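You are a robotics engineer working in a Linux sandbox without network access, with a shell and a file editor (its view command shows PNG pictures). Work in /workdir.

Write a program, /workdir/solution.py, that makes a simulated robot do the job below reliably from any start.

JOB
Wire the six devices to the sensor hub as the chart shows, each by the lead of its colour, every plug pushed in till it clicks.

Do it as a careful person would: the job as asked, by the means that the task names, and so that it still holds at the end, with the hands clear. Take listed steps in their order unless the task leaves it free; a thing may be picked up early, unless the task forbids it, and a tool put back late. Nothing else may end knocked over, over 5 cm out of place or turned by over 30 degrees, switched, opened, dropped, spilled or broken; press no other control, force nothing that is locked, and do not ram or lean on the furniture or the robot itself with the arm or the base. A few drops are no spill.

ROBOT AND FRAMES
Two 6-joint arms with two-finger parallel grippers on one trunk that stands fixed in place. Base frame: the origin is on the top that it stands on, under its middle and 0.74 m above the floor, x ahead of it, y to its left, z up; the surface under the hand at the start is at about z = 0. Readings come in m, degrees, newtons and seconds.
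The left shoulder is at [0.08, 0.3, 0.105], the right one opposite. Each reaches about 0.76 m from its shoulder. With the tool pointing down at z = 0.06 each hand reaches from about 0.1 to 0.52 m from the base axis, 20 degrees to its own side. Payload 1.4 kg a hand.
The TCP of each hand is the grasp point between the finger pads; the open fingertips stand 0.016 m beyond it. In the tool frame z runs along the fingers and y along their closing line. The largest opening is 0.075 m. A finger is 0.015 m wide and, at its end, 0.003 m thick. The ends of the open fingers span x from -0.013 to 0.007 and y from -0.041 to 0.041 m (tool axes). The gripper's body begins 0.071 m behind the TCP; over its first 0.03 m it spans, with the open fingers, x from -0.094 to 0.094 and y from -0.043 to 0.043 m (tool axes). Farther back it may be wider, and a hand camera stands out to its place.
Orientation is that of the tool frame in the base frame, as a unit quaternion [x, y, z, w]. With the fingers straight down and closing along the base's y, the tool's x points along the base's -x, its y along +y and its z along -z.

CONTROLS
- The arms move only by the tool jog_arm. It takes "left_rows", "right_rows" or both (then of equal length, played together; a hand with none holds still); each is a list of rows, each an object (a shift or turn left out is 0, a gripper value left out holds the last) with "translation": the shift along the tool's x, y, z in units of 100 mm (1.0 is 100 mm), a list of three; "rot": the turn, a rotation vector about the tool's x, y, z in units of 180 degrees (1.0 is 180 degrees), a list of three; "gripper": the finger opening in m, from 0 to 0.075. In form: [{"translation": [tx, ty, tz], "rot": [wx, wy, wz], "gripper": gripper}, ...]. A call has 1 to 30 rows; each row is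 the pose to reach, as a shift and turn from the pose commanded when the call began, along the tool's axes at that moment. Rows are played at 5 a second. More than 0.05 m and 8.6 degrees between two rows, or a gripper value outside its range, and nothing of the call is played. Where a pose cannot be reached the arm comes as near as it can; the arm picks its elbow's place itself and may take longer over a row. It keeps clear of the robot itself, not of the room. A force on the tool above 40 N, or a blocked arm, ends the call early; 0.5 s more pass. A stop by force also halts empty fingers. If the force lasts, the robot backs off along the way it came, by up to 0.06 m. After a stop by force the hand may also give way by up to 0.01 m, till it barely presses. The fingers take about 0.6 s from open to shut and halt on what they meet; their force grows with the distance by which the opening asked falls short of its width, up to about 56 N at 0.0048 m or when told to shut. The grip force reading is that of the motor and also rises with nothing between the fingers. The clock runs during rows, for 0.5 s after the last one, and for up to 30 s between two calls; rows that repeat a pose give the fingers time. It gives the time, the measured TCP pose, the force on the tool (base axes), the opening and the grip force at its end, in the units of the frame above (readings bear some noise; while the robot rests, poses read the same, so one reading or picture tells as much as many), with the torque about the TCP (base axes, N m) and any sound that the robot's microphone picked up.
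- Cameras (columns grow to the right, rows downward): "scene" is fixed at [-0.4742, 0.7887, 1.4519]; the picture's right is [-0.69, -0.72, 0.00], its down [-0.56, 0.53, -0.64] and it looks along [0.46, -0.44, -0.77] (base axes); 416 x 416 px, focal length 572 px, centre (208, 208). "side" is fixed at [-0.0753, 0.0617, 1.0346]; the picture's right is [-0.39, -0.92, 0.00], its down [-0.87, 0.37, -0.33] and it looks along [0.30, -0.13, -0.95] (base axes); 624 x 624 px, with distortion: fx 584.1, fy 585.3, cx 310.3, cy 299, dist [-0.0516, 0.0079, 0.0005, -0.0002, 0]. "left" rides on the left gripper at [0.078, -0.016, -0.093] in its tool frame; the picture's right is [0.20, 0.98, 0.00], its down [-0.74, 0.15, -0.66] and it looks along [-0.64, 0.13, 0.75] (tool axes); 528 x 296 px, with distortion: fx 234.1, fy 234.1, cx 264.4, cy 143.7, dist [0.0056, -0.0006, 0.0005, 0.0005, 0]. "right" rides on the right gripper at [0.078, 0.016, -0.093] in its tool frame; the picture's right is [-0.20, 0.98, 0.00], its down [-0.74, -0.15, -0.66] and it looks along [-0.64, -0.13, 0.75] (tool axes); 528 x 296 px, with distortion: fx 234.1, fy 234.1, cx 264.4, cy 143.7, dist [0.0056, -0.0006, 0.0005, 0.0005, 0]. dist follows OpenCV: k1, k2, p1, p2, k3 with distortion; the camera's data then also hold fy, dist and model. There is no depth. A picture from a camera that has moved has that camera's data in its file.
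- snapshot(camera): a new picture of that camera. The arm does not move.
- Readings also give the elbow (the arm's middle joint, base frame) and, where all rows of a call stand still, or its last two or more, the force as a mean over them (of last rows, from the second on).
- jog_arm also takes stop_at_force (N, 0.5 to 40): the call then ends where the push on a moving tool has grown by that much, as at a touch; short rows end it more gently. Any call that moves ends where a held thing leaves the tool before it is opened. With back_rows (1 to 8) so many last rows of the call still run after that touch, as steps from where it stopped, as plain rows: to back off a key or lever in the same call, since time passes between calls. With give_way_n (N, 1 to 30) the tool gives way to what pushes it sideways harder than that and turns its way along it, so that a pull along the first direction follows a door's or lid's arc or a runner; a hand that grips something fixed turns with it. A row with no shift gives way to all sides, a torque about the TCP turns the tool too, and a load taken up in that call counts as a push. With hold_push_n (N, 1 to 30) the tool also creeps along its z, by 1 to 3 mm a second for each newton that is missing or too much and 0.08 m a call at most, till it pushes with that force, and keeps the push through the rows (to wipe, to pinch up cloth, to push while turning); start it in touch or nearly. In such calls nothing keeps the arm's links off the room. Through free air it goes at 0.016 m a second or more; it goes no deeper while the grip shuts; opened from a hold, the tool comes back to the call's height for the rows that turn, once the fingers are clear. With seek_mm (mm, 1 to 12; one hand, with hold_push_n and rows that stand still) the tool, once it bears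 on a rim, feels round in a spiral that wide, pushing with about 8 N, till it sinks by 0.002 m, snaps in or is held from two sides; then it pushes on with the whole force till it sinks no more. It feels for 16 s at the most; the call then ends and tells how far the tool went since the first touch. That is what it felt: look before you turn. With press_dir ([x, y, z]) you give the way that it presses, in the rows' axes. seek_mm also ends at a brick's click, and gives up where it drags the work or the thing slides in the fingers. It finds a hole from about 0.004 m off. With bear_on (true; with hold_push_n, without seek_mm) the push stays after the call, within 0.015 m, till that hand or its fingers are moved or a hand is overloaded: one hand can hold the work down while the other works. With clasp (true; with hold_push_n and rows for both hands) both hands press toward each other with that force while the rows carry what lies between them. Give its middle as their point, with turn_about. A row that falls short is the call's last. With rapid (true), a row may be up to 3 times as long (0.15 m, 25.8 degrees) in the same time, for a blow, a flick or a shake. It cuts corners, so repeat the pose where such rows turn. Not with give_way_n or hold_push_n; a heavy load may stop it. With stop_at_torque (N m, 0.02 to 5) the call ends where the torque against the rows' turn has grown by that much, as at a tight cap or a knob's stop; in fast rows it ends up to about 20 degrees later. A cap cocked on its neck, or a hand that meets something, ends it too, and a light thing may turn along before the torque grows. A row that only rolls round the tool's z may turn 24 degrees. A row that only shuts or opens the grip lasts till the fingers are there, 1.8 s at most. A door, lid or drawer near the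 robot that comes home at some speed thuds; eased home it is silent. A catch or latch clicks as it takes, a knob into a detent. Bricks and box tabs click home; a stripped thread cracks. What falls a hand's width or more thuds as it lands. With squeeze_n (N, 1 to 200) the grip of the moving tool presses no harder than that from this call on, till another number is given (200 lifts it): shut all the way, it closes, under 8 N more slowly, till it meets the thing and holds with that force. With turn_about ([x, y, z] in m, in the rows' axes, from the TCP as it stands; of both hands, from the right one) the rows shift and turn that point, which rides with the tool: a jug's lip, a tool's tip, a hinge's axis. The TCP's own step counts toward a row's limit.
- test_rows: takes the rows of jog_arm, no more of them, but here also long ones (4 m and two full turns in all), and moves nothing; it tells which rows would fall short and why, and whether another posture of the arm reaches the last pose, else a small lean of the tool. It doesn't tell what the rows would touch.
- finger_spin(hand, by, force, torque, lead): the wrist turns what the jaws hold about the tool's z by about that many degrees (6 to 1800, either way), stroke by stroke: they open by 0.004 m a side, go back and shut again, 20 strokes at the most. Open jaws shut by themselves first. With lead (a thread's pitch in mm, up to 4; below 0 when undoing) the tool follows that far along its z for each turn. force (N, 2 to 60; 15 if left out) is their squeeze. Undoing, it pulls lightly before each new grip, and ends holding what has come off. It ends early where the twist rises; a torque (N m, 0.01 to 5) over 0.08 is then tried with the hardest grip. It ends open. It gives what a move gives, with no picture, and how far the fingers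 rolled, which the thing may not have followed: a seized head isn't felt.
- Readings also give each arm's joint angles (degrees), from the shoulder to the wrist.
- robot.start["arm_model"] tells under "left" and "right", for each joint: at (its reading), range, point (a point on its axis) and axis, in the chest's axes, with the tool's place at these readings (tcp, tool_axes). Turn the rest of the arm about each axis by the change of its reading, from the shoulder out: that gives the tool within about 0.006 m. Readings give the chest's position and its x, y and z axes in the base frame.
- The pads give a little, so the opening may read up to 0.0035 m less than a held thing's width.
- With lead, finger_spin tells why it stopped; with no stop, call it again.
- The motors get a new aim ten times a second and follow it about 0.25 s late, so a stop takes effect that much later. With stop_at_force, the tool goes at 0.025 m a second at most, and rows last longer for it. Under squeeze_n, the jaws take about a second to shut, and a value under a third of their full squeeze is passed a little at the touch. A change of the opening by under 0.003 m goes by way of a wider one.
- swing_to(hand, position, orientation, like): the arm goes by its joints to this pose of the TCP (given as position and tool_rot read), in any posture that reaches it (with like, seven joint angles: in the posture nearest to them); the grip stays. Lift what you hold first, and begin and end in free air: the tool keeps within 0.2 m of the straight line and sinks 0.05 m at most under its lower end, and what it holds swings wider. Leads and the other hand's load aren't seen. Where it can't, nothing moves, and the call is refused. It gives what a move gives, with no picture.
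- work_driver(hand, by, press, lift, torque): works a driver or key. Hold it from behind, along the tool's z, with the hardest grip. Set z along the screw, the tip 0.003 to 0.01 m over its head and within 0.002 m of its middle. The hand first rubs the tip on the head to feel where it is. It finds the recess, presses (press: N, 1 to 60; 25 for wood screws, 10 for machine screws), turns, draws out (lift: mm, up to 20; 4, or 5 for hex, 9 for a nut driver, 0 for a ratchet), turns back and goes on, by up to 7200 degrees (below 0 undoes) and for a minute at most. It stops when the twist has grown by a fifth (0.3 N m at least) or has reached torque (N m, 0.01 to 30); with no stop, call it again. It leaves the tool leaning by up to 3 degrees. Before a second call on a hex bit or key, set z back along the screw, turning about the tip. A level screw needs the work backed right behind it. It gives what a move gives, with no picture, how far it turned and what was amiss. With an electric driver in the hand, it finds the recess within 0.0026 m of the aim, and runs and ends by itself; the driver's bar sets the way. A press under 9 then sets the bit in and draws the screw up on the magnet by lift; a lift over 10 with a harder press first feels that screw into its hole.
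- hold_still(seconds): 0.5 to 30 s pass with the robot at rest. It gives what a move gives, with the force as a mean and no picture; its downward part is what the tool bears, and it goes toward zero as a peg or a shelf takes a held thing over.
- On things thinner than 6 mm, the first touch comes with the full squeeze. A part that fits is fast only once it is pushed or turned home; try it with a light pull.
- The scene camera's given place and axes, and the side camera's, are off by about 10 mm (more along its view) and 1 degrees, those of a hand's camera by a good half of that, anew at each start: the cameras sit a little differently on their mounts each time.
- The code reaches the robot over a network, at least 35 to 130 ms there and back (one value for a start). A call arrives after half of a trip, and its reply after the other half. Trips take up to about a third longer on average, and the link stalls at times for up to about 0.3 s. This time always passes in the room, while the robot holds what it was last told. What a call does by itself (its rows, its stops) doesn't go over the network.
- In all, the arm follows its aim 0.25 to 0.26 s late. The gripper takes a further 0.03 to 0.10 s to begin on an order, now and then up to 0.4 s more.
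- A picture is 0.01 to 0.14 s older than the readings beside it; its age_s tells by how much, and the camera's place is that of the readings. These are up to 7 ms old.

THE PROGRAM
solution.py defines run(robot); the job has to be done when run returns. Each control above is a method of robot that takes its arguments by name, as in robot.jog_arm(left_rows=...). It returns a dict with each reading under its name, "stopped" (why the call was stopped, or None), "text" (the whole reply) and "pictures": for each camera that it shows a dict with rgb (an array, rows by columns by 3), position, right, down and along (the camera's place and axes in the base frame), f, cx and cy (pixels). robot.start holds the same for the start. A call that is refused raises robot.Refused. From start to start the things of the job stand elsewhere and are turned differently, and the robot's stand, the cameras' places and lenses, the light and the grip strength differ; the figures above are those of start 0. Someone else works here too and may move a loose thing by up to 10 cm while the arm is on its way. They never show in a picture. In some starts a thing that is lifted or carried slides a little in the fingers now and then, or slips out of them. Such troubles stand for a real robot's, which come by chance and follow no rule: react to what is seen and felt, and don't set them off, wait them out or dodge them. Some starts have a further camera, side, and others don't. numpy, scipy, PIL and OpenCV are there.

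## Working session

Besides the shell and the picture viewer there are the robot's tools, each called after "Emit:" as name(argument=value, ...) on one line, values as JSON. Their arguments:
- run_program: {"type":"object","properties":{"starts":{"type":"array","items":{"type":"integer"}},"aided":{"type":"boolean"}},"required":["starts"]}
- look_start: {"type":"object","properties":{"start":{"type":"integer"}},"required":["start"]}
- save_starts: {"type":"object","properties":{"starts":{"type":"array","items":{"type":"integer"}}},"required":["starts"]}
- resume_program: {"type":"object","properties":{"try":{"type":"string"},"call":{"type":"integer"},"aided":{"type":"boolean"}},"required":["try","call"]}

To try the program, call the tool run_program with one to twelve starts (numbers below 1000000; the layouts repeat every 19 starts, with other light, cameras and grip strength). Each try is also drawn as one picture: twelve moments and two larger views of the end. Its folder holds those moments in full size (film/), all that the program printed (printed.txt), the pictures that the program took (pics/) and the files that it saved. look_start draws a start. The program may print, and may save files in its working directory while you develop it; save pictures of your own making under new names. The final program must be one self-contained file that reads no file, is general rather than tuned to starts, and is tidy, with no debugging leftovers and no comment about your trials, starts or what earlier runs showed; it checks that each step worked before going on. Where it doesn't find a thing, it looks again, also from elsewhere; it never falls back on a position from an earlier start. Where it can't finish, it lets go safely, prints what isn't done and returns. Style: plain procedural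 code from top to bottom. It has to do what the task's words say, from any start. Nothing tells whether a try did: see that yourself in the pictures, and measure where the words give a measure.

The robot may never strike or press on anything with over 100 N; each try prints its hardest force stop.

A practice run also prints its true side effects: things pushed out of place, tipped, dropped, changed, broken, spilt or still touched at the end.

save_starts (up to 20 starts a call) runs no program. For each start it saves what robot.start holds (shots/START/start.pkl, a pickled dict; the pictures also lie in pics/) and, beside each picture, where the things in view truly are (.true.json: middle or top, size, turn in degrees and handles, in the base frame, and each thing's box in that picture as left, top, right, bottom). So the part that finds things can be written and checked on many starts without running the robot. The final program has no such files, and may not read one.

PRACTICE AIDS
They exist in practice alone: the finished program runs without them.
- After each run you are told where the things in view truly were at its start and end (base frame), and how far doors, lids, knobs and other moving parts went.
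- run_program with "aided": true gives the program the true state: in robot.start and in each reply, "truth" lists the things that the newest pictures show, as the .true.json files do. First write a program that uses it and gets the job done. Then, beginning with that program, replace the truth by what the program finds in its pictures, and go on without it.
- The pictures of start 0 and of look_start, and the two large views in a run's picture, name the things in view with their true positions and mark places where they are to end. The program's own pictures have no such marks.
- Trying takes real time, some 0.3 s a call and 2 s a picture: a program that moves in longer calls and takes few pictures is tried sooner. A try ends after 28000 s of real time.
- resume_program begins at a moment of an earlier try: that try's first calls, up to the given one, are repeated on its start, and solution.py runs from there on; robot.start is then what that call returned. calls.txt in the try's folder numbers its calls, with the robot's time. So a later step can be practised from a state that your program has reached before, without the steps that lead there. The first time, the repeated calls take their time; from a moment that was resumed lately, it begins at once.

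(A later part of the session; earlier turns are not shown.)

```bash
cd /workdir && cat src/p1_head.py && sed -n 1,400p src/p6_job.py
```

```text
"""Wire six devices to a sensor hub as the chart behind it shows.

The hand cameras find the sockets, read the chart and find the plugs. Each plug
is gripped from behind as it lies, carried to its socket, lined up by sight and
pushed in till it clicks. Lengths are in metres and poses are 4x4 matrices in
the base frame. A plug's frame has x along its pin; a socket's has x into it.
"""
import itertools

import cv2
import numpy as np
from scipy import ndimage
from scipy.optimize import least_squares, linear_sum_assignment
from scipy.spatial.transform import Rotation

MM = 0.001
DEG = np.pi / 180

# The sockets from left to right: three devices, the hub's six ports, three devices.
SOCKET_PLACES = np.array([374, 284, 194, 105, 63, 21, -21, -63, -105, -194, -284, -374]) * MM
HUB_PORTS = range(3, 9)
DEVICES = (0, 1, 2, 9, 10, 11)
SOCKET_HEIGHT = 35 * MM
# How high the hub, the devices and the last device stand, up to so far from the rail's middle.
RAIL_SPANS, RAIL_TOPS = np.array([140, 320, 450]) * MM, np.array([72, 122, 165, -50]) * MM

# From the rail's middle, how far ahead the chart stands and how far to the right the partition.
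ROOM_AHEAD, ROOM_RIGHT = 0.085, 0.575
# How far the hand keeps from the camera mast, which stands at the origin.
MAST_RADIUS = 0.08

# The two lines of a device's label, from its socket.
LABEL_LINES, LABEL_HALF = np.array([(41, 27), (27, 13)]) * MM, 29 * MM

# The chart leans behind the hub, with a row for each port: a line of the lead's colour and the device's name.
CHART_FOOT, CHART_LEAN = (0.09, 0, 0.045), 20 * DEG
CHART_ROWS = np.linspace(0.195, 0.018, 6)
CHART_LINES, CHART_NAMES = (0.15, -0.02), (-0.015, -0.205)

# Viewpoints for either arm: back from the rail, out from its middle, height, yaw, tilt and roll.
SURVEY_VIEWS = [(0.17, 0.05, 0.16, 0, 55, 0), (0.10, 0.0, 0.075, 0, 39, -20), (0.15, 0.14, 0.075, 30, 39, 0),
                (0.10, 0.22, 0.075, 0, 39, 0), (0.12, 0.34, 0.075, -25, 39, 0),
                (0.15, 0.35, 0.14, 0, 5, 0), (0.15, 0.11, 0.14, 0, 5, 0)]
CHART_VIEWS = [(0.13, 0.11, 0.2, 0, 55, 0), (0.10, 0.29, 0.09, 0, 45, 0), (0.12, 0.02, 0.18, 0, 50, 0),
               (0.10, 0.38, 0.09, 0, 45, 0), (0.10, 0.19, 0.09, 0, 45, 0)]
# Views across the table, as (out from the middle, yaw), that show what lies back near the arms.
REAR_VIEWS = [(0.4, 90), (0.24, 90), (0.3, -90), (0.1, -90)]

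# A plug as cylinders (from, to, radius) along its axis, measured from its middle.
PLUG_SLEEVE = np.array([[-35, -25, 2.1], [-25, -21.3, 3.0], [-21.3, -17.6, 3.6],
                        [-17.6, -14, 4.15], [-14, 7.5, 7.0]]) * MM
PLUG_METAL = np.array([[7.5, 16, 6.9], [16, 24.5, 2.4]]) * MM
CABLE_ROOM = np.array([[-60, -36, 4.5]]) * MM
OWN_CABLE = np.array([[-45, -25, 4], [-90, -45, 8]]) * MM
PLUG_RADIUS, PLUG_FOOT, PIN_END, PIN_DEPTH = 7 * MM, 15 * MM, 25 * MM, 9 * MM
# How far a plug may be taken from its seated twin with the cable still slack.
TETHER = 0.34
# How far the hand lags once a cable pulls on it, and how far apart a lead's ends are taken to draw it out.
TUG, STRETCH = 0.011, 0.58

# How far a plug may be from a guess: along, aside, up, yaw and dip.
LYING_SPREAD = np.array([15 * MM, 15 * MM, 1 * MM, 30 * DEG, 2 * DEG])
HOVER_SPREAD = np.array([10 * MM, 10 * MM, 0, 10 * DEG, 8 * DEG])
GRIPPED_SPREAD = np.array([0, 0, 1.5 * MM, 0, 2 * DEG])
CARRIED_SPREAD = np.array([0, 0, 2 * MM, 0, 0])

# Hue (degrees) and saturation of the leads. Grey is told by its bluish cast.
HUES = {'orange': (25, 0.80), 'yellow': (50, 0.76), 'green': (132, 0.60),
        'blue': (223, 0.73), 'purple': (268, 0.59)}
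COLOURS = (*HUES, 'grey')

# A finger as cross-sections in tool axes: z, least x, greatest x, thickness.
FINGER = np.array([[16, -4, 7, 3], [-5, -19, 7, 7], [-44, -48, 8, 25], [-58, -65, 9, 29]]) * MM
FINGERTIP = np.array([6, 1.7, 15.3]) * MM
FINGER_ENDS = np.array([[7, 0, 16], [-4, 0, 16]]) * MM
GRIPPER_BODY = np.array([[x, y, z] for x in (-94, 9) for y in (-43, 43) for z in (-71, -101)]) * MM
CAMERA_BODY = np.array([[100, y, z] for y in (-38, 38) for z in (-72, -114)]) * MM
WRIST = np.array([[x, y, -240] for x in (-50, 50) for y in (-50, 50)]) * MM
PAD = np.array([1.2, 0, 10.5]) * MM
GRIP_TILT, GRIP_BACK = 39, 5.5 * MM
WIDE, NARROW, SLIM = 0.075, 0.025, 0.022
TIP_CLEARANCE, HOVER, LOW = 1.2 * MM, 50 * MM, 0.085

# Where the fingers may come down along a plug, how wide, and how much clutter that is worth.
# From ahead they slide back to the plug. From behind they take it by its tail, to lay it down in the clear.
ENTRIES = [(0, NARROW, 0), (-0.017, 0.016, 18), (-0.03, 0.014, 20), (-0.045, 0.016, 28), (-0.065, 0.025, 50),
           (0.026, 0.012, 35), (0.042, 0.003, 42)]
# Grips as (yaw, tilt), the first being the one that can plug in.
GRIPS = [(0, GRIP_TILT), (0, 20), (0, 5), (180, 5), (180, 20), (180, GRIP_TILT)]

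# Where the pin is aimed from a socket's middle, try by try, as it tends to slide down when it meets the face.
AIMS = np.array([(0, 1), (0, -2.5), (0, 5.5), (3.5, 1), (-3.5, 1), (0, -7)]) * MM
# How much more the hand leans back, jam by jam.
LEANS = np.array([0, 5, 8]) * DEG
# The stages of a push: newtons, and how far the pin must have gone in before.
PUSHES = [(9, 0), (16, 0), (19, 5.5 * MM), (22, 7 * MM)]

# After how many setbacks in a row a lead's seated end is moved, and after how many attempts the job is given up.
RETHINK, PATIENCE = 7, 160

# The joints, from the shoulder out: play through friction, and stiffness in N m / rad.
JOINT_PLAY = np.array([0.06, 0.13, 0.15, 0.45, 0.45, 0.48]) * DEG
JOINT_STIFFNESS = np.array([300, 300, 300, 11, 11, 11])
ARM_ERRORS = 22


# ---------------------------------------------------------------- geometry

def turned(vector):
    return cv2.Rodrigues(np.asarray(vector, float))[0]


def pose(position=(0, 0, 0), axes=np.eye(3)):
    result = np.eye(4)
    result[:3, :3], result[:3, 3] = axes, position
    return result


def nudged(start, twist):
    return pose(start[:3, 3] + twist[:3], turned(twist[3:]) @ start[:3, :3])


def twist_between(start, end):
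    turn = Rotation.from_matrix(end[:3, :3] @ start[:3, :3].T).as_rotvec()
    return np.r_[end[:3, 3] - start[:3, 3], turn]


def placed(frame, points):
    return np.asarray(points) @ frame[:3, :3].T + frame[:3, 3]


def attitude(yaw=0, tilt=0, roll=0):
    """Tool axes for fingers that point down, then lean ahead by tilt (all in degrees)."""
    lean = Rotation.from_euler('ZXY', [yaw, roll, -tilt], degrees=True).as_matrix()
    return lean @ np.diag([-1.0, 1.0, -1.0])


def yaw_of(frame):
    return np.arctan2(frame[1, 0], frame[0, 0])


def level(position, yaw):
    return pose(position, turned([0, 0, yaw]))


# ---------------------------------------------------------------- looking round

def take_turn(job, arm):
    """Get the other arm out of this one's way."""
    if job['working'] not in (None, arm['name']):
        park(job, job['arms'][job['working']])
    job['working'] = arm['name']


def look_from(job, arm, viewpoint):
    """Add the view from a viewpoint to the views of the rail and the chart, if the arm gets there."""
    back, aside, z, yaw, tilt, roll = viewpoint
    side = arm['side']
    goal = pose([job['rail'][0] - back, job['rail'][1] + side * aside, z], attitude(side * yaw, tilt, side * roll))
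    take_turn(job, arm)
    if strain(arm, goal) < 1 and travel(job, arm, goal, pace=0.04):
        job['views'].append(look(job, arm))
        sight_sockets(job, job['views'][-1])


def bend_of(plug):
    """Roughly where the lead that lies behind a loose plug turns round."""
    return placed(plug, [-0.2, 0, 0])


def note_plugs(job, view, wanted=None):
    """Update where the loose plugs lie by a view from above. Gives those of the wanted colour as (pose, miss)."""
    result = []
    for colour, known in job['loose'].items():
        fits = find_plugs(job, view, colour)[:len(known)] if known else []
        seen = [plug for plug, miss in fits if miss < 0.2]
        if seen and colour not in job['bends']:
            job['bends'][colour] = np.mean([bend_of(plug) for plug in seen], 0)
            known[:] = [seen[0].copy() for _ in known]
        if seen:
            gaps = np.array([[(plug - other)[:3, 3] for other in known] for plug in seen])
            for i, k in zip(*linear_sum_assignment((gaps ** 2).sum(2))):
                known[k] = seen[i]
        if colour == wanted:
            dbg('search', colour=colour, plugs=fits)
            result = [fit for fit in fits if fit[1] < 0.2] or fits[:1]
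    return result


def survey(job, arm):
    """Find the rail, calibrate the arm and its camera on it, and note where the leads lie."""
    take_turn(job, arm)
    for x, y, z in ((0.28, 0.10, 0.16), (0.26, 0.02, 0.13), (0.25, 0.18, 0.2), (0.32, 0.06, 0.14)):
        if move(job, arm, [pose([x, arm['side'] * y, z], attitude(tilt=35))], pace=0.04):
            view = look(job, arm)
            if sight_sockets(job, view, afresh=True):
                job['views'].append(view)
                break
    else:
        return False
    for viewpoint in SURVEY_VIEWS:
        look_from(job, arm, viewpoint)
    views = [view for view in job['views'] if view['arm'] is arm]
    if not find_fingertips(arm, views):
        return False
    calibrate(job)
    for view in views:
        view['hand'] = hand_mask(arm, view['gap'])
    for view in views[-2:]:
        note_plugs(job, study(job, view))
    return True


def look_down(job, x, y, yaw=0):
    """A view from above on a spot of the table, by whichever arm gets there, or None."""
    def cost(option):
        arm, goal = option
        return -goal[0, 3], max(strain(arm, goal), 0.65), arm['name'] != job['working']

    x, y = np.clip(x - 0.02, 0.22, job['rail'][0] - 0.07), max(y, job['rail'][1] + 0.1 - ROOM_RIGHT)
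    goals = [pose([x - back, y, 0.135], attitude(yaw, 5)) for back in (0, 0.03)]
    for arm, goal in sorted(itertools.product(job['arms'].values(), goals), key=cost):
        if strain(arm, goal) < 0.95:
            take_turn(job, arm)
            arm['opening'] = WIDE
            if travel(job, arm, goal, pace=0.04):
                view = look(job, arm)
                sight_sockets(job, view)
                return study(job, view)
    return None


def search(job, colour, start):
    """Look down on a lead, first about start: (view, its loose plugs).

    Once a poor sighting has misled, it looks everywhere for a better one.
    """
    x, y = job['rail'][:2]
    sweep = [(x - back, y + aside, 0) for back in (0.05, 0.19) for aside in np.linspace(-0.47, 0.55, 7)]
    sweep += [(0.26, side * aside, side * yaw) for side in (1, -1) for aside, yaw in REAR_VIEWS]
    least, best = np.inf, (None, [])
    for spot in [start] + sorted(sweep, key=lambda spot: np.linalg.norm(spot[:2] - start)):
        view = look_down(job, *spot)
        fits = note_plugs(job, view, colour) if view else []
        if fits and fits[0][1] < least:
            least, best = fits[0][1], (view, [plug for plug, _ in fits])
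        if least < (0.2 if 'misled' in job['tried'][colour] else 1):
            break
    return best


# ---------------------------------------------------------------- picking up

def clearance(job, tool, gap):
    """How far the hand at this pose stays from the hub, the devices, seated plugs and what stands round the table."""
    fingers = [finger_corners(gap, side).reshape(-1, 3) for side in (1, -1)]
    points = placed(tool, np.vstack([*fingers, GRIPPER_BODY, CAMERA_BODY, WRIST]))
    ahead, aside, z = (points - [*job['rail'][:2], 0]).T
    top = RAIL_TOPS[np.searchsorted(RAIL_SPANS, np.abs(aside))]
    beside = (np.abs(aside[:, None] - SOCKET_PLACES[list(job['filled'])]) < 0.016).any(1) & (z < 0.06)
    return np.min([np.maximum(-ahead - 0.036 * beside, z - top), ROOM_AHEAD - ahead, ROOM_RIGHT + aside,
                   np.hypot(*points[:, :2].T) - MAST_RADIUS])


def has_room(job, arm, tool, limit=0.95):
    """Whether the arm can come down to a pose, clear of the rail, its own body and its joints' ends."""
    return (clearance(job, tool, NARROW) > 3 * MM
            and all(strain(arm, pose([0, 0, up]) @ tool) < limit for up in (0, LOW)))


def gripping_pose(plug, yaw=0, tilt=GRIP_TILT, along=0):
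    """Where the tool grips a plug, from behind unless yaw is 180, with its fingertips just off the table."""
    axes = attitude(yaw, tilt)
    tool = plug @ pose([along - GRIP_BACK, 0, 0] - axes @ PAD, axes)
    return pose([0, 0, max(0, TIP_CLEARANCE - placed(tool, FINGER_ENDS)[:, 2].min())]) @ tool


def usual_hold():
    """The pose in tool axes of a plug that is gripped as it should be."""
    plug = pose([0, 0, PLUG_RADIUS])
    return np.linalg.inv(gripping_pose(plug)) @ plug


def clutter(views, poses, colour, along, opening):
    """How much of other cables and plugs is where the fingers would come down.

    The views are one from above and one from behind, each with the plug's pose in it.
    """
    half = opening / MM / 2 + 4
    grid = np.mgrid[-9:9.1:2, -half:half + 0.1:2, 3:44:2].reshape(3, -1).T * MM
    grid[:, 0] += along - GRIP_BACK - 0.3 * grid[:, 2] * (grid[:, 0] < 0)
    shown = []
    for view, plug in zip(views, poses):
        points, origin = placed(level([*plug[:2, 3], 0], yaw_of(plug)), grid), view['eye'][:3, 3]
        pixels = project(view['arm']['lens'], view['eye'], points)[None]
        rays = (points - origin) / np.linalg.norm(points - origin, axis=1, keepdims=True)
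        own = {'grey': outline_distance(rays, origin, plug, PLUG_METAL) < 2.5 * MM}
        own[colour] = outline_distance(rays, origin, plug, np.vstack([PLUG_SLEEVE, PLUG_METAL, OWN_CABLE])) < 2.5 * MM
        seen = []
        for other in COLOURS:
            if view is views[0]:
                shade = view['maps'][other] * (view['table'] if other == 'grey' else ~view['hand'])
            else:
                shade = np.maximum(view['maps'][other], view['hand'])
            seen.append(sample(shade.astype(np.float32), pixels)[0] * (1 - own.get(other, 0)) > 0.6)
        shown.append(seen)
    return np.all(shown, 0).any(0).sum()


def choose_grip(job, colour, plug, socket):
    """How to take a plug: (arm, grip, where along it there is room, whether it can go straight to the socket)."""
    for along in sorted({min(entry[0], 0) for entry in ENTRIES}, reverse=True):
        options = []
        for arm, grip in itertools.product(job['arms'].values(), GRIPS):
            tool = gripping_pose(plug, *grip, along)
            if has_room(job, arm, tool):
                onward = best_roll(job, arm, socket, np.linalg.inv(tool) @ plug)[1] if grip == GRIPS[0] else 2
                cost = (strain(arm, tool) + min(onward, 2) + grip[0] / 180 + 0.2 * (arm['side'] * (socket - 5.5) > 0)
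                        + job['tried'][colour].count((arm['name'], grip)))
                options.append((cost, arm, grip, along, onward < 1.1))
        if options:
            return min(options, key=lambda option: option[0])[1:]
    return None


def choose_entry(job, arm, views, poses, colour, grip, foremost):
    """Where along a plug the fingers come down, and how wide, so as to catch no other cable."""
    costs = {}
    for along, opening, bother in ENTRIES:
        tool = gripping_pose(poses[0], *grip, along)
        if along == foremost or (min(along, 0) <= foremost and has_room(job, arm, tool)):
            costs[along, opening] = (bother + clutter(views, poses, colour, along, opening)
                                     + 45 * job['tried'][colour].count(along)
                                     + 8 * (along < 0) * len(job['laid'][colour]))
    entry = min(costs, key=costs.get)
    dbg('note', s='E' + ','.join('%d' % cost for cost in costs.values()) + '>%.0f' % (entry[0] / MM))
    job['tried'][colour].append(entry[0])
    return entry


def held_pose(job, view, colour, held, spread):
    """The pose in tool axes of the plug in the hand, corrected by a view if that shows it well."""
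    tool = study(job, view)['eye'] @ np.linalg.inv(view['arm']['mount'])
    plug, miss = fit_plug([view], colour, tool @ held, spread)
    dbg('held', colour=colour, plug=plug, miss=miss, held=np.linalg.inv(tool) @ plug, guess=held, carried=spread is CARRIED_SPREAD)
    return np.linalg.inv(tool) @ plug if miss < 0.12 and colour != 'grey' else held


def is_snagged(view, colour, held):
    """Whether another cable runs between the fingers, so that no line across the plug's back is all its own colour."""
    aside, up = np.meshgrid(np.arange(-4.5, 4.6, 0.5) * MM, np.arange(-2, 8.1, 0.5) * MM)
    points = placed(held, np.dstack([np.full_like(up, PLUG_SLEEVE[-1, 0]), aside, up]))
    own = ~view['vivid'] if colour == 'grey' else view['maps'][colour] > 0.3
    lines = sample(own.astype(np.float32), project(view['arm']['lens'], view['arm']['mount'], points)) > 0.5
    return np.sort(lines.mean(1))[-3:].mean() < 0.83


def holding(arm):
    return 0.011 < arm['gap'] < 0.0145


def pinching(arm):
    return arm['opening'] == 0 and 0.001 < arm['gap'] < 0.0145


def refined(plug, near):
    """A lying plug by two fits. The one from above knows its place along, the near one the rest."""
    pitch = np.arcsin(near[2, 0]) + 2 * DEG
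    pitch *= abs(pitch) > 6 * DEG
    flat = level([*near[:2, 3], PLUG_RADIUS + PLUG_FOOT * abs(pitch)], yaw_of(near))
    return flat @ pose([(plug - flat)[:3, 3] @ flat[:3, 0], 0, 0], turned([0, -pitch, 0]))


def close_on(job, arm, plug, grip, along, opening):
    """Come down at along from a plug's middle, slide back to the middle if ahead of it, and shut the fingers."""
    entry, goal = gripping_pose(plug, *grip, along), gripping_pose(plug, *grip, min(along, 0))
    arm['opening'] = opening
    if not move(job, arm, [pose([0, 0, HOVER]) @ entry, pose([0, 0, 9 * MM]) @ entry], pace=0.012, rest=2):
        return
    if along > 0:
        move(job, arm, [pose([0, 0, 2 * MM]) @ entry], pace=0.005, rest=0, touching=True)
        set_fingers(job, arm, NARROW)
        move(job, arm, [pose([0, 0, 3 * MM]) @ goal], pace=0.006, rest=2)
    opening = arm['opening']
    for lift in arm['lift'] + np.arange(3) * 1.5 * MM:
        move(job, arm, [pose([0, 0, lift]) @ goal], pace=0.005, rest=1, touching=True)
        if np.linalg.norm((hand_pose(arm) - goal)[:3, 3]) > 7 * MM or set_fingers(job, arm, 0):
            return
        arm['opening'], arm['lift'] = opening, min(arm['lift'] + 0.75 * MM, 1.5 * MM)


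def slide(job, arm, way):
    """Slide what is held along the table, as far as there is room, to get it from under what lies on it.

    False if the hand is held back, as by a seated plug's cable between the fingers.
    """
    start = hand_pose(arm)
    dbg('note', s='drag')
    for length in np.arange(8, 41, 8) * MM:
        goal = pose(way * length + [0, 0, 4 * MM]) @ start
        if length > 0.02 and not has_room(job, arm, goal):
            break
        move(job, arm, [goal], pace=0.008, rest=1, touching=True)
        dbg('note', s='%.0f' % ((goal - hand_pose(arm))[:3, 3] @ way / MM))
        if (goal - hand_pose(arm))[:3, 3] @ way > 8 * MM:
            move(job, arm, [hand_pose(arm)], rest=0, touching=True)
            return False
    return True


def pick_up(job, arm, colour, plug, grip, foremost):
    """Grip a lying plug and lift it: (its pose in tool axes, whether that is fit for plugging in), or None."""
    take_turn(job, arm)
    arm['opening'] = NARROW
    if not travel(job, arm, pose([0, 0, HOVER]) @ gripping_pose(plug, *grip, foremost)):
        job['tried'][colour].append((arm['name'], grip))
        return None
    view, result = study(job, look(job, arm)), None
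    near, miss = fit_plug([view], colour, level([*plug[:2, 3], PLUG_RADIUS], yaw_of(plug)), HOVER_SPREAD)
    dbg('hover', colour=colour, plug=near, miss=miss, guess=plug)
    if 0.5 < miss < np.inf or (miss < 0.2 and np.linalg.norm((near - plug)[:3, 3]) > 0.018):
        job['tried'][colour].append('misled')
        if job['tried'][colour].count('misled') < 3:
            return None
    views, poses = (job['overview'], view), (plug, near if miss < 0.3 else plug)
    along, opening = choose_entry(job, arm, views, poses, colour, grip, foremost)
    plug = refined(plug, near) if miss < 0.12 else plug
    close_on(job, arm, plug, grip, along, opening)
    held = np.linalg.inv(gripping_pose(plug, *grip, min(along, 0))) @ plug
    if holding(arm) and along >= 0:
        held[[0, 2], 3] = (np.linalg.inv(hand_pose(arm)) @ plug)[[0, 2], 3]
        view = look(job, arm)
        askew = miss < 0.3 and abs(np.arcsin(near[2, 0]) + 2 * DEG) > 8 * DEG
        result = held_pose(job, view, colour, held, GRIPPED_SPREAD), not askew or len(job['laid'][colour]) > 2
        if grip[0] == 0 and is_snagged(view, colour, result[0]) and job['tried'][colour].count('snagged') < 4:
            dbg('note', s='SNAGGED')
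            job['tried'][colour].append('snagged')
            result = None
    elif pinching(arm) and along < 0 and slide(job, arm, -level([0, 0, 0], yaw_of(plug))[:3, 0]):
        result = held, False
    dbg('grip', gap=arm['gap'], ok=result is not None, held=result and result[0], arm=arm['name'], colour=colour)
    if result is not None and carry(job, arm, colour, [pose([0, 0, HOVER]) @ hand_pose(arm)]):
        return result
    if pinching(arm):
        home = socket_points(job['rail'])[list(job['wiring'][colour]), 1].mean()
        slide(job, arm, np.array([0.2, np.sign(home - plug[1, 3]), 0]))
    set_fingers(job, arm, NARROW)
    move(job, arm, [pose([0, 0, HOVER]) @ hand_pose(arm)], pace=0.015, rest=0)
    return None


# ---------------------------------------------------------------- laying down

def below(job, socket, plug):
    """Near 1 if a plug lies right below a socket, where it is hard to get at once that is filled."""
    ahead, aside = (placed(plug, [[-0.02, 0, 0], [0, 0, 0]]) - socket_points(job['rail'])[socket])[:, :2].T
    return (np.exp(-(aside / 0.04) ** 2) * np.clip((ahead + 0.11) / 0.05, 0, 1)).max()


def strewn(view, colour, spots):
    """For each spot, the share of its ground that a view from above shows covered by other leads."""
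    others = np.max([view['maps'][other] * view['table'] for other in COLOURS if other != colour], 0) > 0.5
    ground = np.mgrid[-70:21:3, -15:16:3, 0:21:20].reshape(3, -1).T * MM
    pixels = project(view['arm']['lens'], view['eye'], np.array([placed(spot, ground) for spot in spots]))
    return sample(others.astype(np.float32), pixels).mean(1)


def spot_below(job, arm, held):
    """The spot on the table below the plug in the hand, or as little farther from the rail as leaves room."""
    now = hand_pose(arm) @ held
    spots = [level([now[0, 3] - back, now[1, 3], PLUG_RADIUS + 2 * MM], yaw_of(now))
             for back in np.arange(0, 0.1, 0.01)]
    return max(spots, key=lambda spot: min(clearance(job, spot @ np.linalg.inv(held), NARROW), 3 * MM))


def choose_spot(job, arm, colour, held, socket):
    """A spot near the plug in the hand that is free and stays so, where an arm can take it up for its socket."""
    def cost(spot):
        taut = max(np.linalg.norm(spot[:3, 3] - seats[twin]) - 0.27, 0) if twin in job['filled'] else 0
        return (sum(weight * covers(course, spot) for weight, course in courses)
                + 2 * max(below(job, other, spot) for other in range(len(seats)) if other != socket)
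                + 3 * np.linalg.norm((spot - now)[:2, 3]) + abs(spot[1, 3] - seats[socket, 1])
                + 20 * taut + 0.6 * abs(yaw_of(spot)))

    def is_handy(spot):
        turns = [spot @ level([0, 0, 0], yaw * DEG) for yaw in (-20, 0, 20)]
        return any(all(has_room(job, taker, gripping_pose(turn), 0.9) for turn in turns) for taker in takers)

    now, twin, seats = hand_pose(arm) @ held, sum(job['wiring'][colour]) - socket, socket_points(job['rail'])
    courses = [(weight, cable_course(job, other, moves)) for other in COLOURS if other != colour
               for weight, moves in ((0.5, moves_of(job, other)), (0.25, []))]
    courses += [(1, plug[None, :2, 3]) for plug in sum(job['loose'].values(), job['laid'][colour])]
    courses += [(1.5, np.linspace(seats[twin, :2], seats[twin, :2] - [0.2, 0], 20))]
    takers = [taker for taker in job['arms'].values() if best_roll(job, taker, socket, usual_hold())[1] < 1.1]
    spots = [level([job['rail'][0] - back, now[1, 3] + aside, PLUG_RADIUS + 2 * MM], yaw_of(now) * turn)
             for back in (0.07, 0.09, 0.11, 0.135, 0.16, 0.2) for aside in np.arange(-0.26, 0.261, 0.02)
             for turn in (0, 0.5, 1)]
    costs = np.minimum(15 * strewn(job['overview'], colour, spots), 2) + [cost(spot) for spot in spots]
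    fallback = None
    for k in np.argsort(costs)[:250]:
        if abs(spots[k][1, 3] - job['rail'][1]) < 0.5 and has_room(job, arm, spots[k] @ np.linalg.inv(held), 0.88):
            if is_handy(spots[k]):
                return spots[k]
            fallback = spots[k] if fallback is None else fallback
    return spot_below(job, arm, held) if fallback is None else fallback


def put_down(job, arm, colour, held, socket):
    """Lay the plug in the hand on the table, coming forward so that its cable trails behind it. Gives its pose."""
    spot = choose_spot(job, arm, colour, held, socket)
    goal = spot @ np.linalg.inv(held)
    behind = pose(-0.04 * spot[:3, 0]) @ goal
    behind = behind if has_room(job, arm, behind) else goal
    high = pose([0, 0, 0.13 if abs(yaw_of(spot) - yaw_of(hand_pose(arm) @ held)) > 25 * DEG else HOVER]) @ behind
    high = high if strain(arm, high) < 0.95 else pose([0, 0, HOVER]) @ behind
    if not carry(job, arm, colour, [*route(job, arm, high), pose([0, 0, 0.025]) @ behind, pose([0, 0, 5 * MM]) @ goal]):
        goal = spot_below(job, arm, held) @ np.linalg.inv(held)
        move(job, arm, [pose([0, 0, 0.03]) @ goal], pace=0.012, rest=0, touching=True)
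    move(job, arm, [goal], pace=0.012, rest=1, touching=True)
    dbg('note', s='down(%.0f,%.0f,%.0f,%.0f)' % (*(hand_pose(arm) @ held)[:3, 3] / MM, yaw_of(spot) / DEG))
    set_fingers(job, arm, NARROW)
    place = hand_pose(arm) @ held
    move(job, arm, [pose([0, 0, HOVER]) @ hand_pose(arm)], pace=0.02, rest=0)
    job['laid'][colour].append(place)
    job['tried'][colour] = []
    return place


# ---------------------------------------------------------------- plugging in

def plugging_pose(job, socket, held, roll, depth, shift=(0, 0)):
    """Where the tool holds the pin's end that deep in a socket."""
    frame = socket_frame(job, socket) @ pose([depth - PIN_END, *shift], turned([roll * DEG, 0, 0]))
    return frame @ np.linalg.inv(held)


def best_roll(job, arm, socket, held):
    """The roll about the plug's axis that suits the arm best at a socket, and what it costs."""
    costs = {roll: strain(arm, plugging_pose(job, socket, held, roll, PIN_DEPTH + 0.02)) + abs(roll) / 150
             for roll in range(-30, 31, 10)}
    roll = min(costs, key=costs.get)
    return roll, costs[roll]


def arch(job, arm, twin, lane):
```

```bash
cd /workdir && sed -n 400,800p src/p6_job.py
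```

```text
def arch(job, arm, twin, lane):
    """Poses that take the held plug to y = lane so high that its cable, fast in socket twin, is off the table."""
    start, anchor = hand_pose(arm)[:3, 3], socket_points(job['rail'])[twin] + [-0.02, 0, 0.01]
    goals = [pose(start + [0, 0, 0.05], hand_pose(arm)[:3, :3])]
    for y, rise in ((start[1], 72), ((start[1] + lane) / 2, 80), (lane, 72), (lane, 45), (lane, 20)):
        reach = np.sqrt(max(TETHER ** 2 - (y - anchor[1]) ** 2, 0.12 ** 2))
        place = [anchor[0] - min(reach * np.cos(rise * DEG), 0.18), y, anchor[2] + reach * np.sin(rise * DEG)]
        goal = pose(place, attitude(tilt=GRIP_TILT + 130 * max(place[2] - 0.1, 0)))
        if strain(arm, goal) < 0.8:
            goals.append(goal)
    dbg('note', s='arch%d' % len(goals))
    return goals


def take_aim(job, arm, colour, socket, held, side):
    """Hold the plug to one side of its socket and look at both.

    Gives (its pose in the hand, the socket's shifts), or None if it can't be brought there.
    """
    goal = plugging_pose(job, socket, held, best_roll(job, arm, socket, held)[0], 0)
    stands = [pose([-back, aside * 38 * MM, 22 * MM]) @ goal for aside in (side, -side) for back in (0.045, 0.03)]
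    stand = min(stands, key=lambda stand: max(strain(arm, stand), 0.9))
    if not carry(job, arm, colour, route(job, arm, stand)) or not holding(arm):
        return None
    move(job, arm, [stand], rest=2)
    view = look(job, arm)
    shifts = [shift[1:] for seen, shift in sight_sockets(job, view).items() if seen == socket]
    return held_pose(job, view, colour, held, CARRIED_SPREAD), shifts


def push_home(job, arm, socket, held, shift, face):
    """Line the plug up, feel for the socket from just before depth face, and push till it clicks.

    Gives None if it clicked. If not, it draws back and gives (the depth where the pin met the face, whether it jammed).
    """
    def at(depth):
        return plugging_pose(job, socket, held, roll, depth, shift)

    def pin_depth():
        return (placed(hand_pose(arm), pin) - frame[:3, 3]) @ frame[:3, 0]

    roll, frame = best_roll(job, arm, socket, held)[0], socket_frame(job, socket)
    pin, before = placed(held, [PIN_END, 0, 0]), at(face - 22 * MM)
    if not (move(job, arm, [pose([0, 0, 12 * MM]) @ before, before], pace=0.015, rest=0)
            and settle(job, arm, at(face - 8 * MM)) and holding(arm)):
        return face, False
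    dbg('extra', n=look(job, arm) and 0)
    dbg('lined', socket=socket, tip=placed(hand_pose(arm), pin), target=frame[:3, 3], plug=hand_pose(arm) @ held, roll=roll)
    job['heard'], slack = '', face - 8 * MM - pin_depth()
    for depth in face + np.arange(1, 23, 3) * MM:
        going = move(job, arm, [at(depth)], pace=0.004, rest=1, touching=True)
        dbg('step', depth=depth, read=pin_depth(), tip=placed(hand_pose(arm), pin) - frame[:3, 3])
        if not going or depth - pin_depth() > max(slack, 0) + 2.5 * MM:
            break
    face, jammed = pin_depth(), False
    for force, least in PUSHES:
        if not going or 'snap' in job['heard'] or pin_depth() < face + least:
            break
        jammed = least > 0
        going = (lean_on(job, arm, at(pin_depth() + 2 * MM), pin, frame[:3, 0] * force)
                 and (force < 15 or keeps_pushing(job, arm)))
        dbg('push', force=force, tip=placed(hand_pose(arm), pin) - frame[:3, 3], heard=job['heard'], last=False)
    lean_on(job, arm, pose(-3 * MM * frame[:3, 0]) @ hand_pose(arm), pin, np.zeros(3))
    dbg('pushed', heard=job['heard'])
    if 'snap' in job['heard']:
        if 'pop' not in job['heard'].split('snap')[-1]:
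            return None
        job['pops'] -= 1
    move(job, arm, [at(face - 20 * MM)], pace=0.008, rest=0, touching=True)
    return np.clip(face - 2 * MM, -6 * MM, 12 * MM), jammed or not going


def let_go(job, arm):
    set_fingers(job, arm, SLIM)
    move(job, arm, [hand_pose(arm) @ pose([0, 0, -0.04])], pace=0.012, rest=0)


def plug_in(job, arm, colour, socket, held):
    """Seat the plug in the hand in a socket and let go of it. False with the plug still held, or lost.

    A miss is tried again at the next aim, a jam at the same one with the hand leaning back, clear of the device.
    """
    aims, leans = list(AIMS), list(LEANS)
    face, shifts, side = 0, [], np.sign(hand_pose(arm)[1, 3] - socket_points(job['rail'])[socket, 1])
    for attempt in range(len(AIMS)):
        if attempt in (0, 1, 4):
            sighted = take_aim(job, arm, colour, socket, held, side)
            if sighted is None:
                break
            held, shifts, side = sighted[0], shifts + sighted[1], -side
        if not holding(arm):
            break
        leaning = held @ pose([PIN_END, 0, 0], turned([0, leans[0], 0])) @ pose([-PIN_END, 0, 0])
        outcome = push_home(job, arm, socket, leaning, aims[0] + (np.mean(shifts, 0) if shifts else 0), face)
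        if outcome is None:
            let_go(job, arm)
            return True
        face, jammed = outcome
        if jammed and len(leans) == 1:
            break
        (leans if jammed else aims).pop(0)
    return False


def deliver(job, arm, colour, socket, held, direct):
    """Put the plug in the hand into its socket if it can go there directly, or else lay it down. True if it clicked."""
    plug, tugs = hand_pose(arm) @ held, job['tugs'][colour]
    twin, lane = sum(job['wiring'][colour]) - socket, socket_points(job['rail'])[socket, 1]
    if direct and twin in job['filled'] and any(passes(plug, lane, other) for other in sum(job['loose'].values(), [])):
        carry(job, arm, colour, arch(job, arm, twin, lane))
    if direct and job['tugs'][colour] == tugs and plug_in(job, arm, colour, socket, held):
        job['filled'][socket], job['tried'][colour], job['laid'][colour] = colour, [], []
        dbg('filled', colour=colour, socket=socket)
        return True
    job['loose'][colour].append(put_down(job, arm, colour, held, socket) if arm['gap'] > 0.001 else plug)
    return False


def connect(job, colour, place, socket, aside):
    """Put the loose plug that lies nearest to place into a socket, or only lay it aside.

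    Gives how much of a setback the attempt was.
    """
    planned = far_socket(job, colour)
    view, plugs = search(job, colour, place[:2, 3])
    if far_socket(job, colour) not in (None, planned, socket):
        return 0
    for plug in sorted(plugs, key=lambda plug: np.linalg.norm((plug - place)[:3, 3])):
        choice = choose_grip(job, colour, plug, socket)
        if choice is not None:
            break
    else:
        dbg('note', s='NO GRIP' if plugs else 'NOT FOUND')
        job['tried'][colour].append('misled')
        return RETHINK / 2
    arm, grip, foremost, direct = choice
    dbg('choice', colour=colour, socket=socket, plug=plug)
    dbg('note', s='%s%s%s' % (arm['name'][0], '' if direct else grip, ' ASIDE' if aside else ''))
    job['overview'] = view
    picked = pick_up(job, arm, colour, plug, grip, foremost)
    if picked is None:
        return 1
    job['loose'][colour] = sorted(job['loose'][colour], key=lambda other: np.linalg.norm((other - plug)[:3, 3]))[1:]
    direct = direct and picked[1] and not aside
    return 0 if deliver(job, arm, colour, socket, picked[0], direct) or not direct else RETHINK / 3


# ---------------------------------------------------------------- plugs that are seated

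def seize(job, arm, socket):
    """Grip the plug in a socket. False, with the hand drawn back, if it got no hold."""
    goal = plugging_pose(job, socket, usual_hold(), best_roll(job, arm, socket, usual_hold())[0], PIN_DEPTH)
    take_turn(job, arm)
    arm['opening'], job['heard'] = SLIM, ''
    if not travel(job, arm, goal @ pose([0, 0, -0.04])):
        return False
    if settle(job, arm, goal, pace=0.008) and set_fingers(job, arm, 0) and holding(arm):
        return True
    let_go(job, arm)
    return False


def work_plug(job, arm, socket, forces, sound):
    """Push the seized plug in, or pull it out, harder and harder till it makes the sound. True if it did."""
    pin, axis = placed(usual_hold(), [PIN_END, 0, 0]), socket_frame(job, socket)[:3, 0]
    start = hand_pose(arm)
    for force in forces:
        if not (lean_on(job, arm, start, pin, axis * force) and keeps_pushing(job, arm)) or sound in job['heard']:
            break
    dbg('note', s='work%d:%d%s' % (socket, force, sound in job['heard']))
    lean_on(job, arm, hand_pose(arm), pin, np.zeros(3))
    return sound in job['heard']


def handiest(job, sockets):
    """The arm that gets at these sockets best, the first above all."""
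    def cost(arm):
        costs = [min(best_roll(job, arm, socket, usual_hold())[1], 2) for socket in sockets]
        return costs[0] > 1.1, sum(costs)

    return min(job['arms'].values(), key=cost)


def draw_out(job, arm, colour):
    """Take the plug in the hand so far from its twin that the lead is drawn straight and the twin follows."""
    def cost(goal):
        span, way = (np.linalg.norm((goal - other)[:3, 3]) for other in (job['loose'][colour][0], hand_pose(arm)))
        return abs(span - STRETCH) + 0.2 * way + 0.2 * goal[2, 3] + 0.1 * strain(arm, goal)

    goals = [pose([job['rail'][0] - back, job['rail'][1] + aside, z], attitude(yaw, GRIP_TILT))
             for back in (0.12, 0.2) for aside in np.arange(-0.45, 0.51, 0.05)
             for z in (0.1, 0.2) for yaw in (-30, 0, 30)]
    goal = min((goal for goal in goals if has_room(job, arm, goal, 0.85)), key=cost, default=hand_pose(arm))
    dbg('note', s='OUT(%.0f,%.0f,%.0f)' % tuple(goal[:3, 3] / MM))
    carry(job, arm, colour, route(job, arm, goal))


def change_ends(job, colour, far):
    """Move a lead's seated plug to its other socket, by a far way if need be, to draw a stuck loose end free."""
    socket, other = sorted(job['wiring'][colour], key=lambda socket: socket not in job['filled'])
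    arm = handiest(job, (socket, other))
    dbg('choice', colour=colour, socket=other, plug=socket_frame(job, socket))
    dbg('note', s='SWAP')
    if socket not in job['filled'] or other in job['filled'] or not seize(job, arm, socket):
        return
    if not work_plug(job, arm, socket, (-15, -19, -23, -27), 'pop'):
        let_go(job, arm)
        return
    del job['filled'][socket]
    job['pops'] -= 1
    move(job, arm, [pose([-0.025, 0, 0]) @ hand_pose(arm)], pace=0.01, rest=0)
    if far:
        draw_out(job, arm, colour)
    deliver(job, arm, colour, other, usual_hold(), best_roll(job, arm, other, usual_hold())[1] < 1.1)


# ---------------------------------------------------------------- the order of work

def passes(plug, lane, other):
    """Whether a plug that is taken to y = lane draws its cable across another."""
    return min(plug[1, 3], lane) < other[1, 3] < max(plug[1, 3], lane)


def far_socket(job, colour):
    """The socket to fill first if another lead has dragged this one off, or None.

    The two may be hooked together, and the long way to that socket pulls this one free.
    """
    if len(job['loose'][colour]) == 2 and colour in job['bends']:
        for socket in job['wiring'][colour]:
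            point = socket_points(job['rail'])[socket]
            now = max(np.linalg.norm(bend_of(plug) - point) for plug in job['loose'][colour])
            if now > max(np.linalg.norm(job['bends'][colour] - point) + 0.11, 0.45):
                return socket
    return None


def moves_of(job, colour):
    """A lead's remaining moves as (plug, socket), the shortest first. The other end then creeps outward."""
    plugs, lanes = job['loose'][colour], socket_points(job['rail'])[:, 1]
    sockets = [socket for socket in job['wiring'][colour] if socket not in job['filled']]
    if len(plugs) < 2:
        return list(zip(plugs, sockets))
    far = far_socket(job, colour)
    k, socket = min(itertools.product((0, 1), sockets if far is None else [far]),
                    key=lambda pair: abs(plugs[pair[0]][1, 3] - lanes[pair[1]]))
    outward = np.sign((plugs[1 - k] - plugs[k])[1, 3])
    twin = pose([0.015, 0.03 * outward, 0]) @ plugs[1 - k] @ level([0, 0, 0], 25 * DEG * outward)
    return [(plugs[k], socket), (twin, sum(sockets) - socket)]


def cable_course(job, colour, moves):
    """Points (x, y) along a lead while these moves of it are still to be made."""
    share = np.linspace(0, 1, 40)[:, None]
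    seats = [socket_points(job['rail'])[socket, :2] - [0.02, 0]
             for socket in job['wiring'][colour] if socket not in [goal for _, goal in moves]]
    if not moves:
        span = seats[1] - seats[0]
        depth = 0.03 + 0.43 * np.sqrt(max(0.38 ** 2 - span @ span, 0))
        return seats[0] + span * (1 - np.cos(share * np.pi)) / 2 - np.sin(share * np.pi) ** 0.6 * [depth, 0]
    strands = [placed(plug, share * [-0.2, 0, 0])[:, :2] for plug, _ in moves]
    strands += [seat + share * [-0.22, 0] + share ** 2 * [0, 0.8 * (strands[0][-1, 1] - seat[1])] for seat in seats]
    return np.vstack(strands)


def covers(course, plug):
    """Near 1 if a cable's course runs over a plug, near 0 if it stays well away."""
    body = placed(plug, [[-0.02, 0, 0], [0, 0, 0], [0.015, 0, 0]])[:, :2]
    return np.exp(-(np.linalg.norm(course[:, None] - body, axis=2).min() / 0.03) ** 2)


def hindrance(job, colour, plug, socket, first, other, rest):
    """How much another lead, with the moves rest still to be made, hinders a move of this one."""
    lanes = socket_points(job['rail'])[:, 1]
    low, high = np.sort(lanes[list(job['wiring'][other])])
    cost = covers(cable_course(job, other, rest), plug) * (0.7 if rest else 1 + (high - low > 0.25))
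    swept = 1.5 if first and abs(plug[1, 3] - lanes[socket]) > 0.15 else 0.2
    cost += sum(swept * passes(plug, lanes[socket], loose) + 0.01 * (lanes[goal] > lanes[socket])
                for loose, goal in rest)
    # Leads that end far apart cannot both be plugged in once they are hooked together.
    if abs(lanes[list(job['wiring'][colour])].mean() - (low + high) / 2) > 0.22:
        touching = np.linalg.norm(job['bends'].get(colour, 9) - job['bends'].get(other, 0)) < 0.12
        cost += 2 * (first and touching and len(rest) == 1) + 2 * (not rest and low < plug[1, 3] < high)
    return cost


def best_order(job):
    """All remaining moves as (colour, plug, socket), in the order in which the leads hinder each other least."""
    leads = [(colour, moves_of(job, colour)) for colour in COLOURS]
    costs = {(i, k, j, done): hindrance(job, colour, *moves[k], k < len(moves) - 1, other, others[done:])
             for i, (colour, moves) in enumerate(leads) for k in range(len(moves))
             for j, (other, others) in enumerate(leads) if j != i for done in range(len(others) + 1)}
    best = {}
    for state in itertools.product(*(range(len(moves), -1, -1) for _, moves in leads)):
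        options = []
        for i, (colour, moves) in enumerate(leads):
            if state[i] < len(moves):
                cost, order = best[(*state[:i], state[i] + 1, *state[i + 1:])]
                cost += sum(costs[i, state[i], j, done] for j, done in enumerate(state) if j != i)
                options.append((cost, [(colour, *moves[state[i]])] + order))
        best[state] = min(options, key=lambda option: option[0], default=(0, []))
    dbg('plan', cost=best[state][0], order=[move[0][0] + str(move[2]) for move in best[state][1]])
    return best[state][1]


# ---------------------------------------------------------------- the job

def strike_off(job, view):
    """Take the sockets that a view shows empty off the list of filled ones. Gives how many those were."""
    emptied = set(empty_sockets(job, view)) & set(job['filled'])
    for socket in emptied:
        dbg('note', s='EMPTY%d' % socket)
        job['loose'][job['filled'].pop(socket)].append(socket_frame(job, socket) @ pose([-0.06, 0, 0]))
    return len(emptied)


def inspect(job):
    """Look along the rail for sockets that are empty again, then press the plugs home if there is cause.

    There is if a pop is still unexplained, and at the end, as a tugged plug may creep out a little without a sound.
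    """
    unexplained, job['pops'] = job['pops'], 0
    for arm in job['arms'].values():
        take_turn(job, arm)
        arm['opening'] = WIDE
        for aside in (0.06, 0.2, 0.33):
            place = [job['rail'][0] - 0.11, job['rail'][1] + arm['side'] * aside, 0.11]
            if travel(job, arm, pose(place, attitude(tilt=25)), pace=0.04):
                unexplained -= strike_off(job, look(job, arm))
    for socket in sorted(job['filled'], reverse=True):
        if socket in job['filled'] and (unexplained > 0 or not any(job['loose'].values())):
            arm = handiest(job, [socket])
            if seize(job, arm, socket) or seize(job, arm, socket):
                unexplained -= work_plug(job, arm, socket, (16, 19) if unexplained > 0 else (16,), 'snap')
                let_go(job, arm)
            else:
                dbg('note', s='NOSEIZE%d' % socket)
                unexplained -= strike_off(job, look(job, arm))


def next_move(job, setbacks):
    """What to do now, as (colour, plug, socket, aside). A plug that lies below the next socket is laid aside first."""
    order = best_order(job)
    colour, plug, socket = min(order, key=lambda step: setbacks[step[0]] // (RETHINK + 4))
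    for other, plugs in job['loose'].items():
        for blocker in plugs:
            if blocker is not plug and below(job, socket, blocker) > 0.3 and job['cleared'].count((other, socket)) < 2:
                job['cleared'].append((other, socket))
                steps = [step for step in order if step[0] == other and step[2] != socket]
                return other, blocker, min(steps, key=lambda step: abs((step[1] - blocker)[1, 3]))[2], True
    return colour, plug, socket, False


def wire_up(job):
    """Plug in lead after lead till a last look along the rail finds nothing amiss."""
    setbacks = dict.fromkeys(COLOURS, 0)
    for _ in range(PATIENCE):
        dbg('checkpoint')
        if job['pops'] or not any(job['loose'].values()):
            inspect(job)
            if not job['pops'] and not any(job['loose'].values()):
                return
            continue
        colour, plug, socket, aside = next_move(job, setbacks)
        before, tugs = setbacks[colour], job['tugs'][colour]
        setback = max(connect(job, colour, plug, socket, aside), RETHINK / 2 * (job['tugs'][colour] > tugs))
        setbacks[colour] = 0 if socket in job['filled'] else before + setback
        if setbacks[colour] // RETHINK > before // RETHINK and not job['pops']:
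            change_ends(job, colour, setbacks[colour] >= 2 * RETHINK)
    for colour, plugs in job['loose'].items():
        if plugs:
            print(f'Not done: the {colour} lead is not plugged in at both ends.')


def run(robot):
    job = {'robot': robot, 'arms': {name: make_arm(robot.start, name) for name in ('left', 'right')},
           'rail': np.r_[0.45, 0, SOCKET_HEIGHT, np.zeros(2 + len(SOCKET_PLACES))],
           'loose': {colour: [pose([0.33, 0, 0]), pose([0.33, 0, 0])] for colour in COLOURS},
           'tried': {colour: [] for colour in COLOURS}, 'laid': {colour: [] for colour in COLOURS},
           'views': [], 'overview': None, 'sightings': [], 'bends': {}, 'filled': {}, 'cleared': [],
           'tugs': dict.fromkeys(COLOURS, 0), 'wiring': None, 'heard': '', 'pops': 0, 'working': None}
    dbg('job', job=job)
    for arm in job['arms'].values():
        move(job, arm, [pose([0.28, arm['side'] * 0.34, 0.18], attitude(tilt=8))], pace=0.04, rest=0)
    if not all(survey(job, arm) or survey(job, arm) for arm in reversed(job['arms'].values())):
        print('Not done: the sockets were not found, so nothing is wired.')
        return
    job['wiring'] = read_chart(job)
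    dbg('note', s='' if job['wiring'] == {'yellow': (3, 1), 'grey': (4, 0), 'blue': (5, 9), 'orange': (6, 2), 'purple': (7, 11), 'green': (8, 10)} else 'CHART WRONG')
    if job['wiring'] is None:
        print('Not done: the chart could not be read, so nothing is wired.')
    else:
        wire_up(job)
    for arm in job['arms'].values():
        park(job, arm)
```

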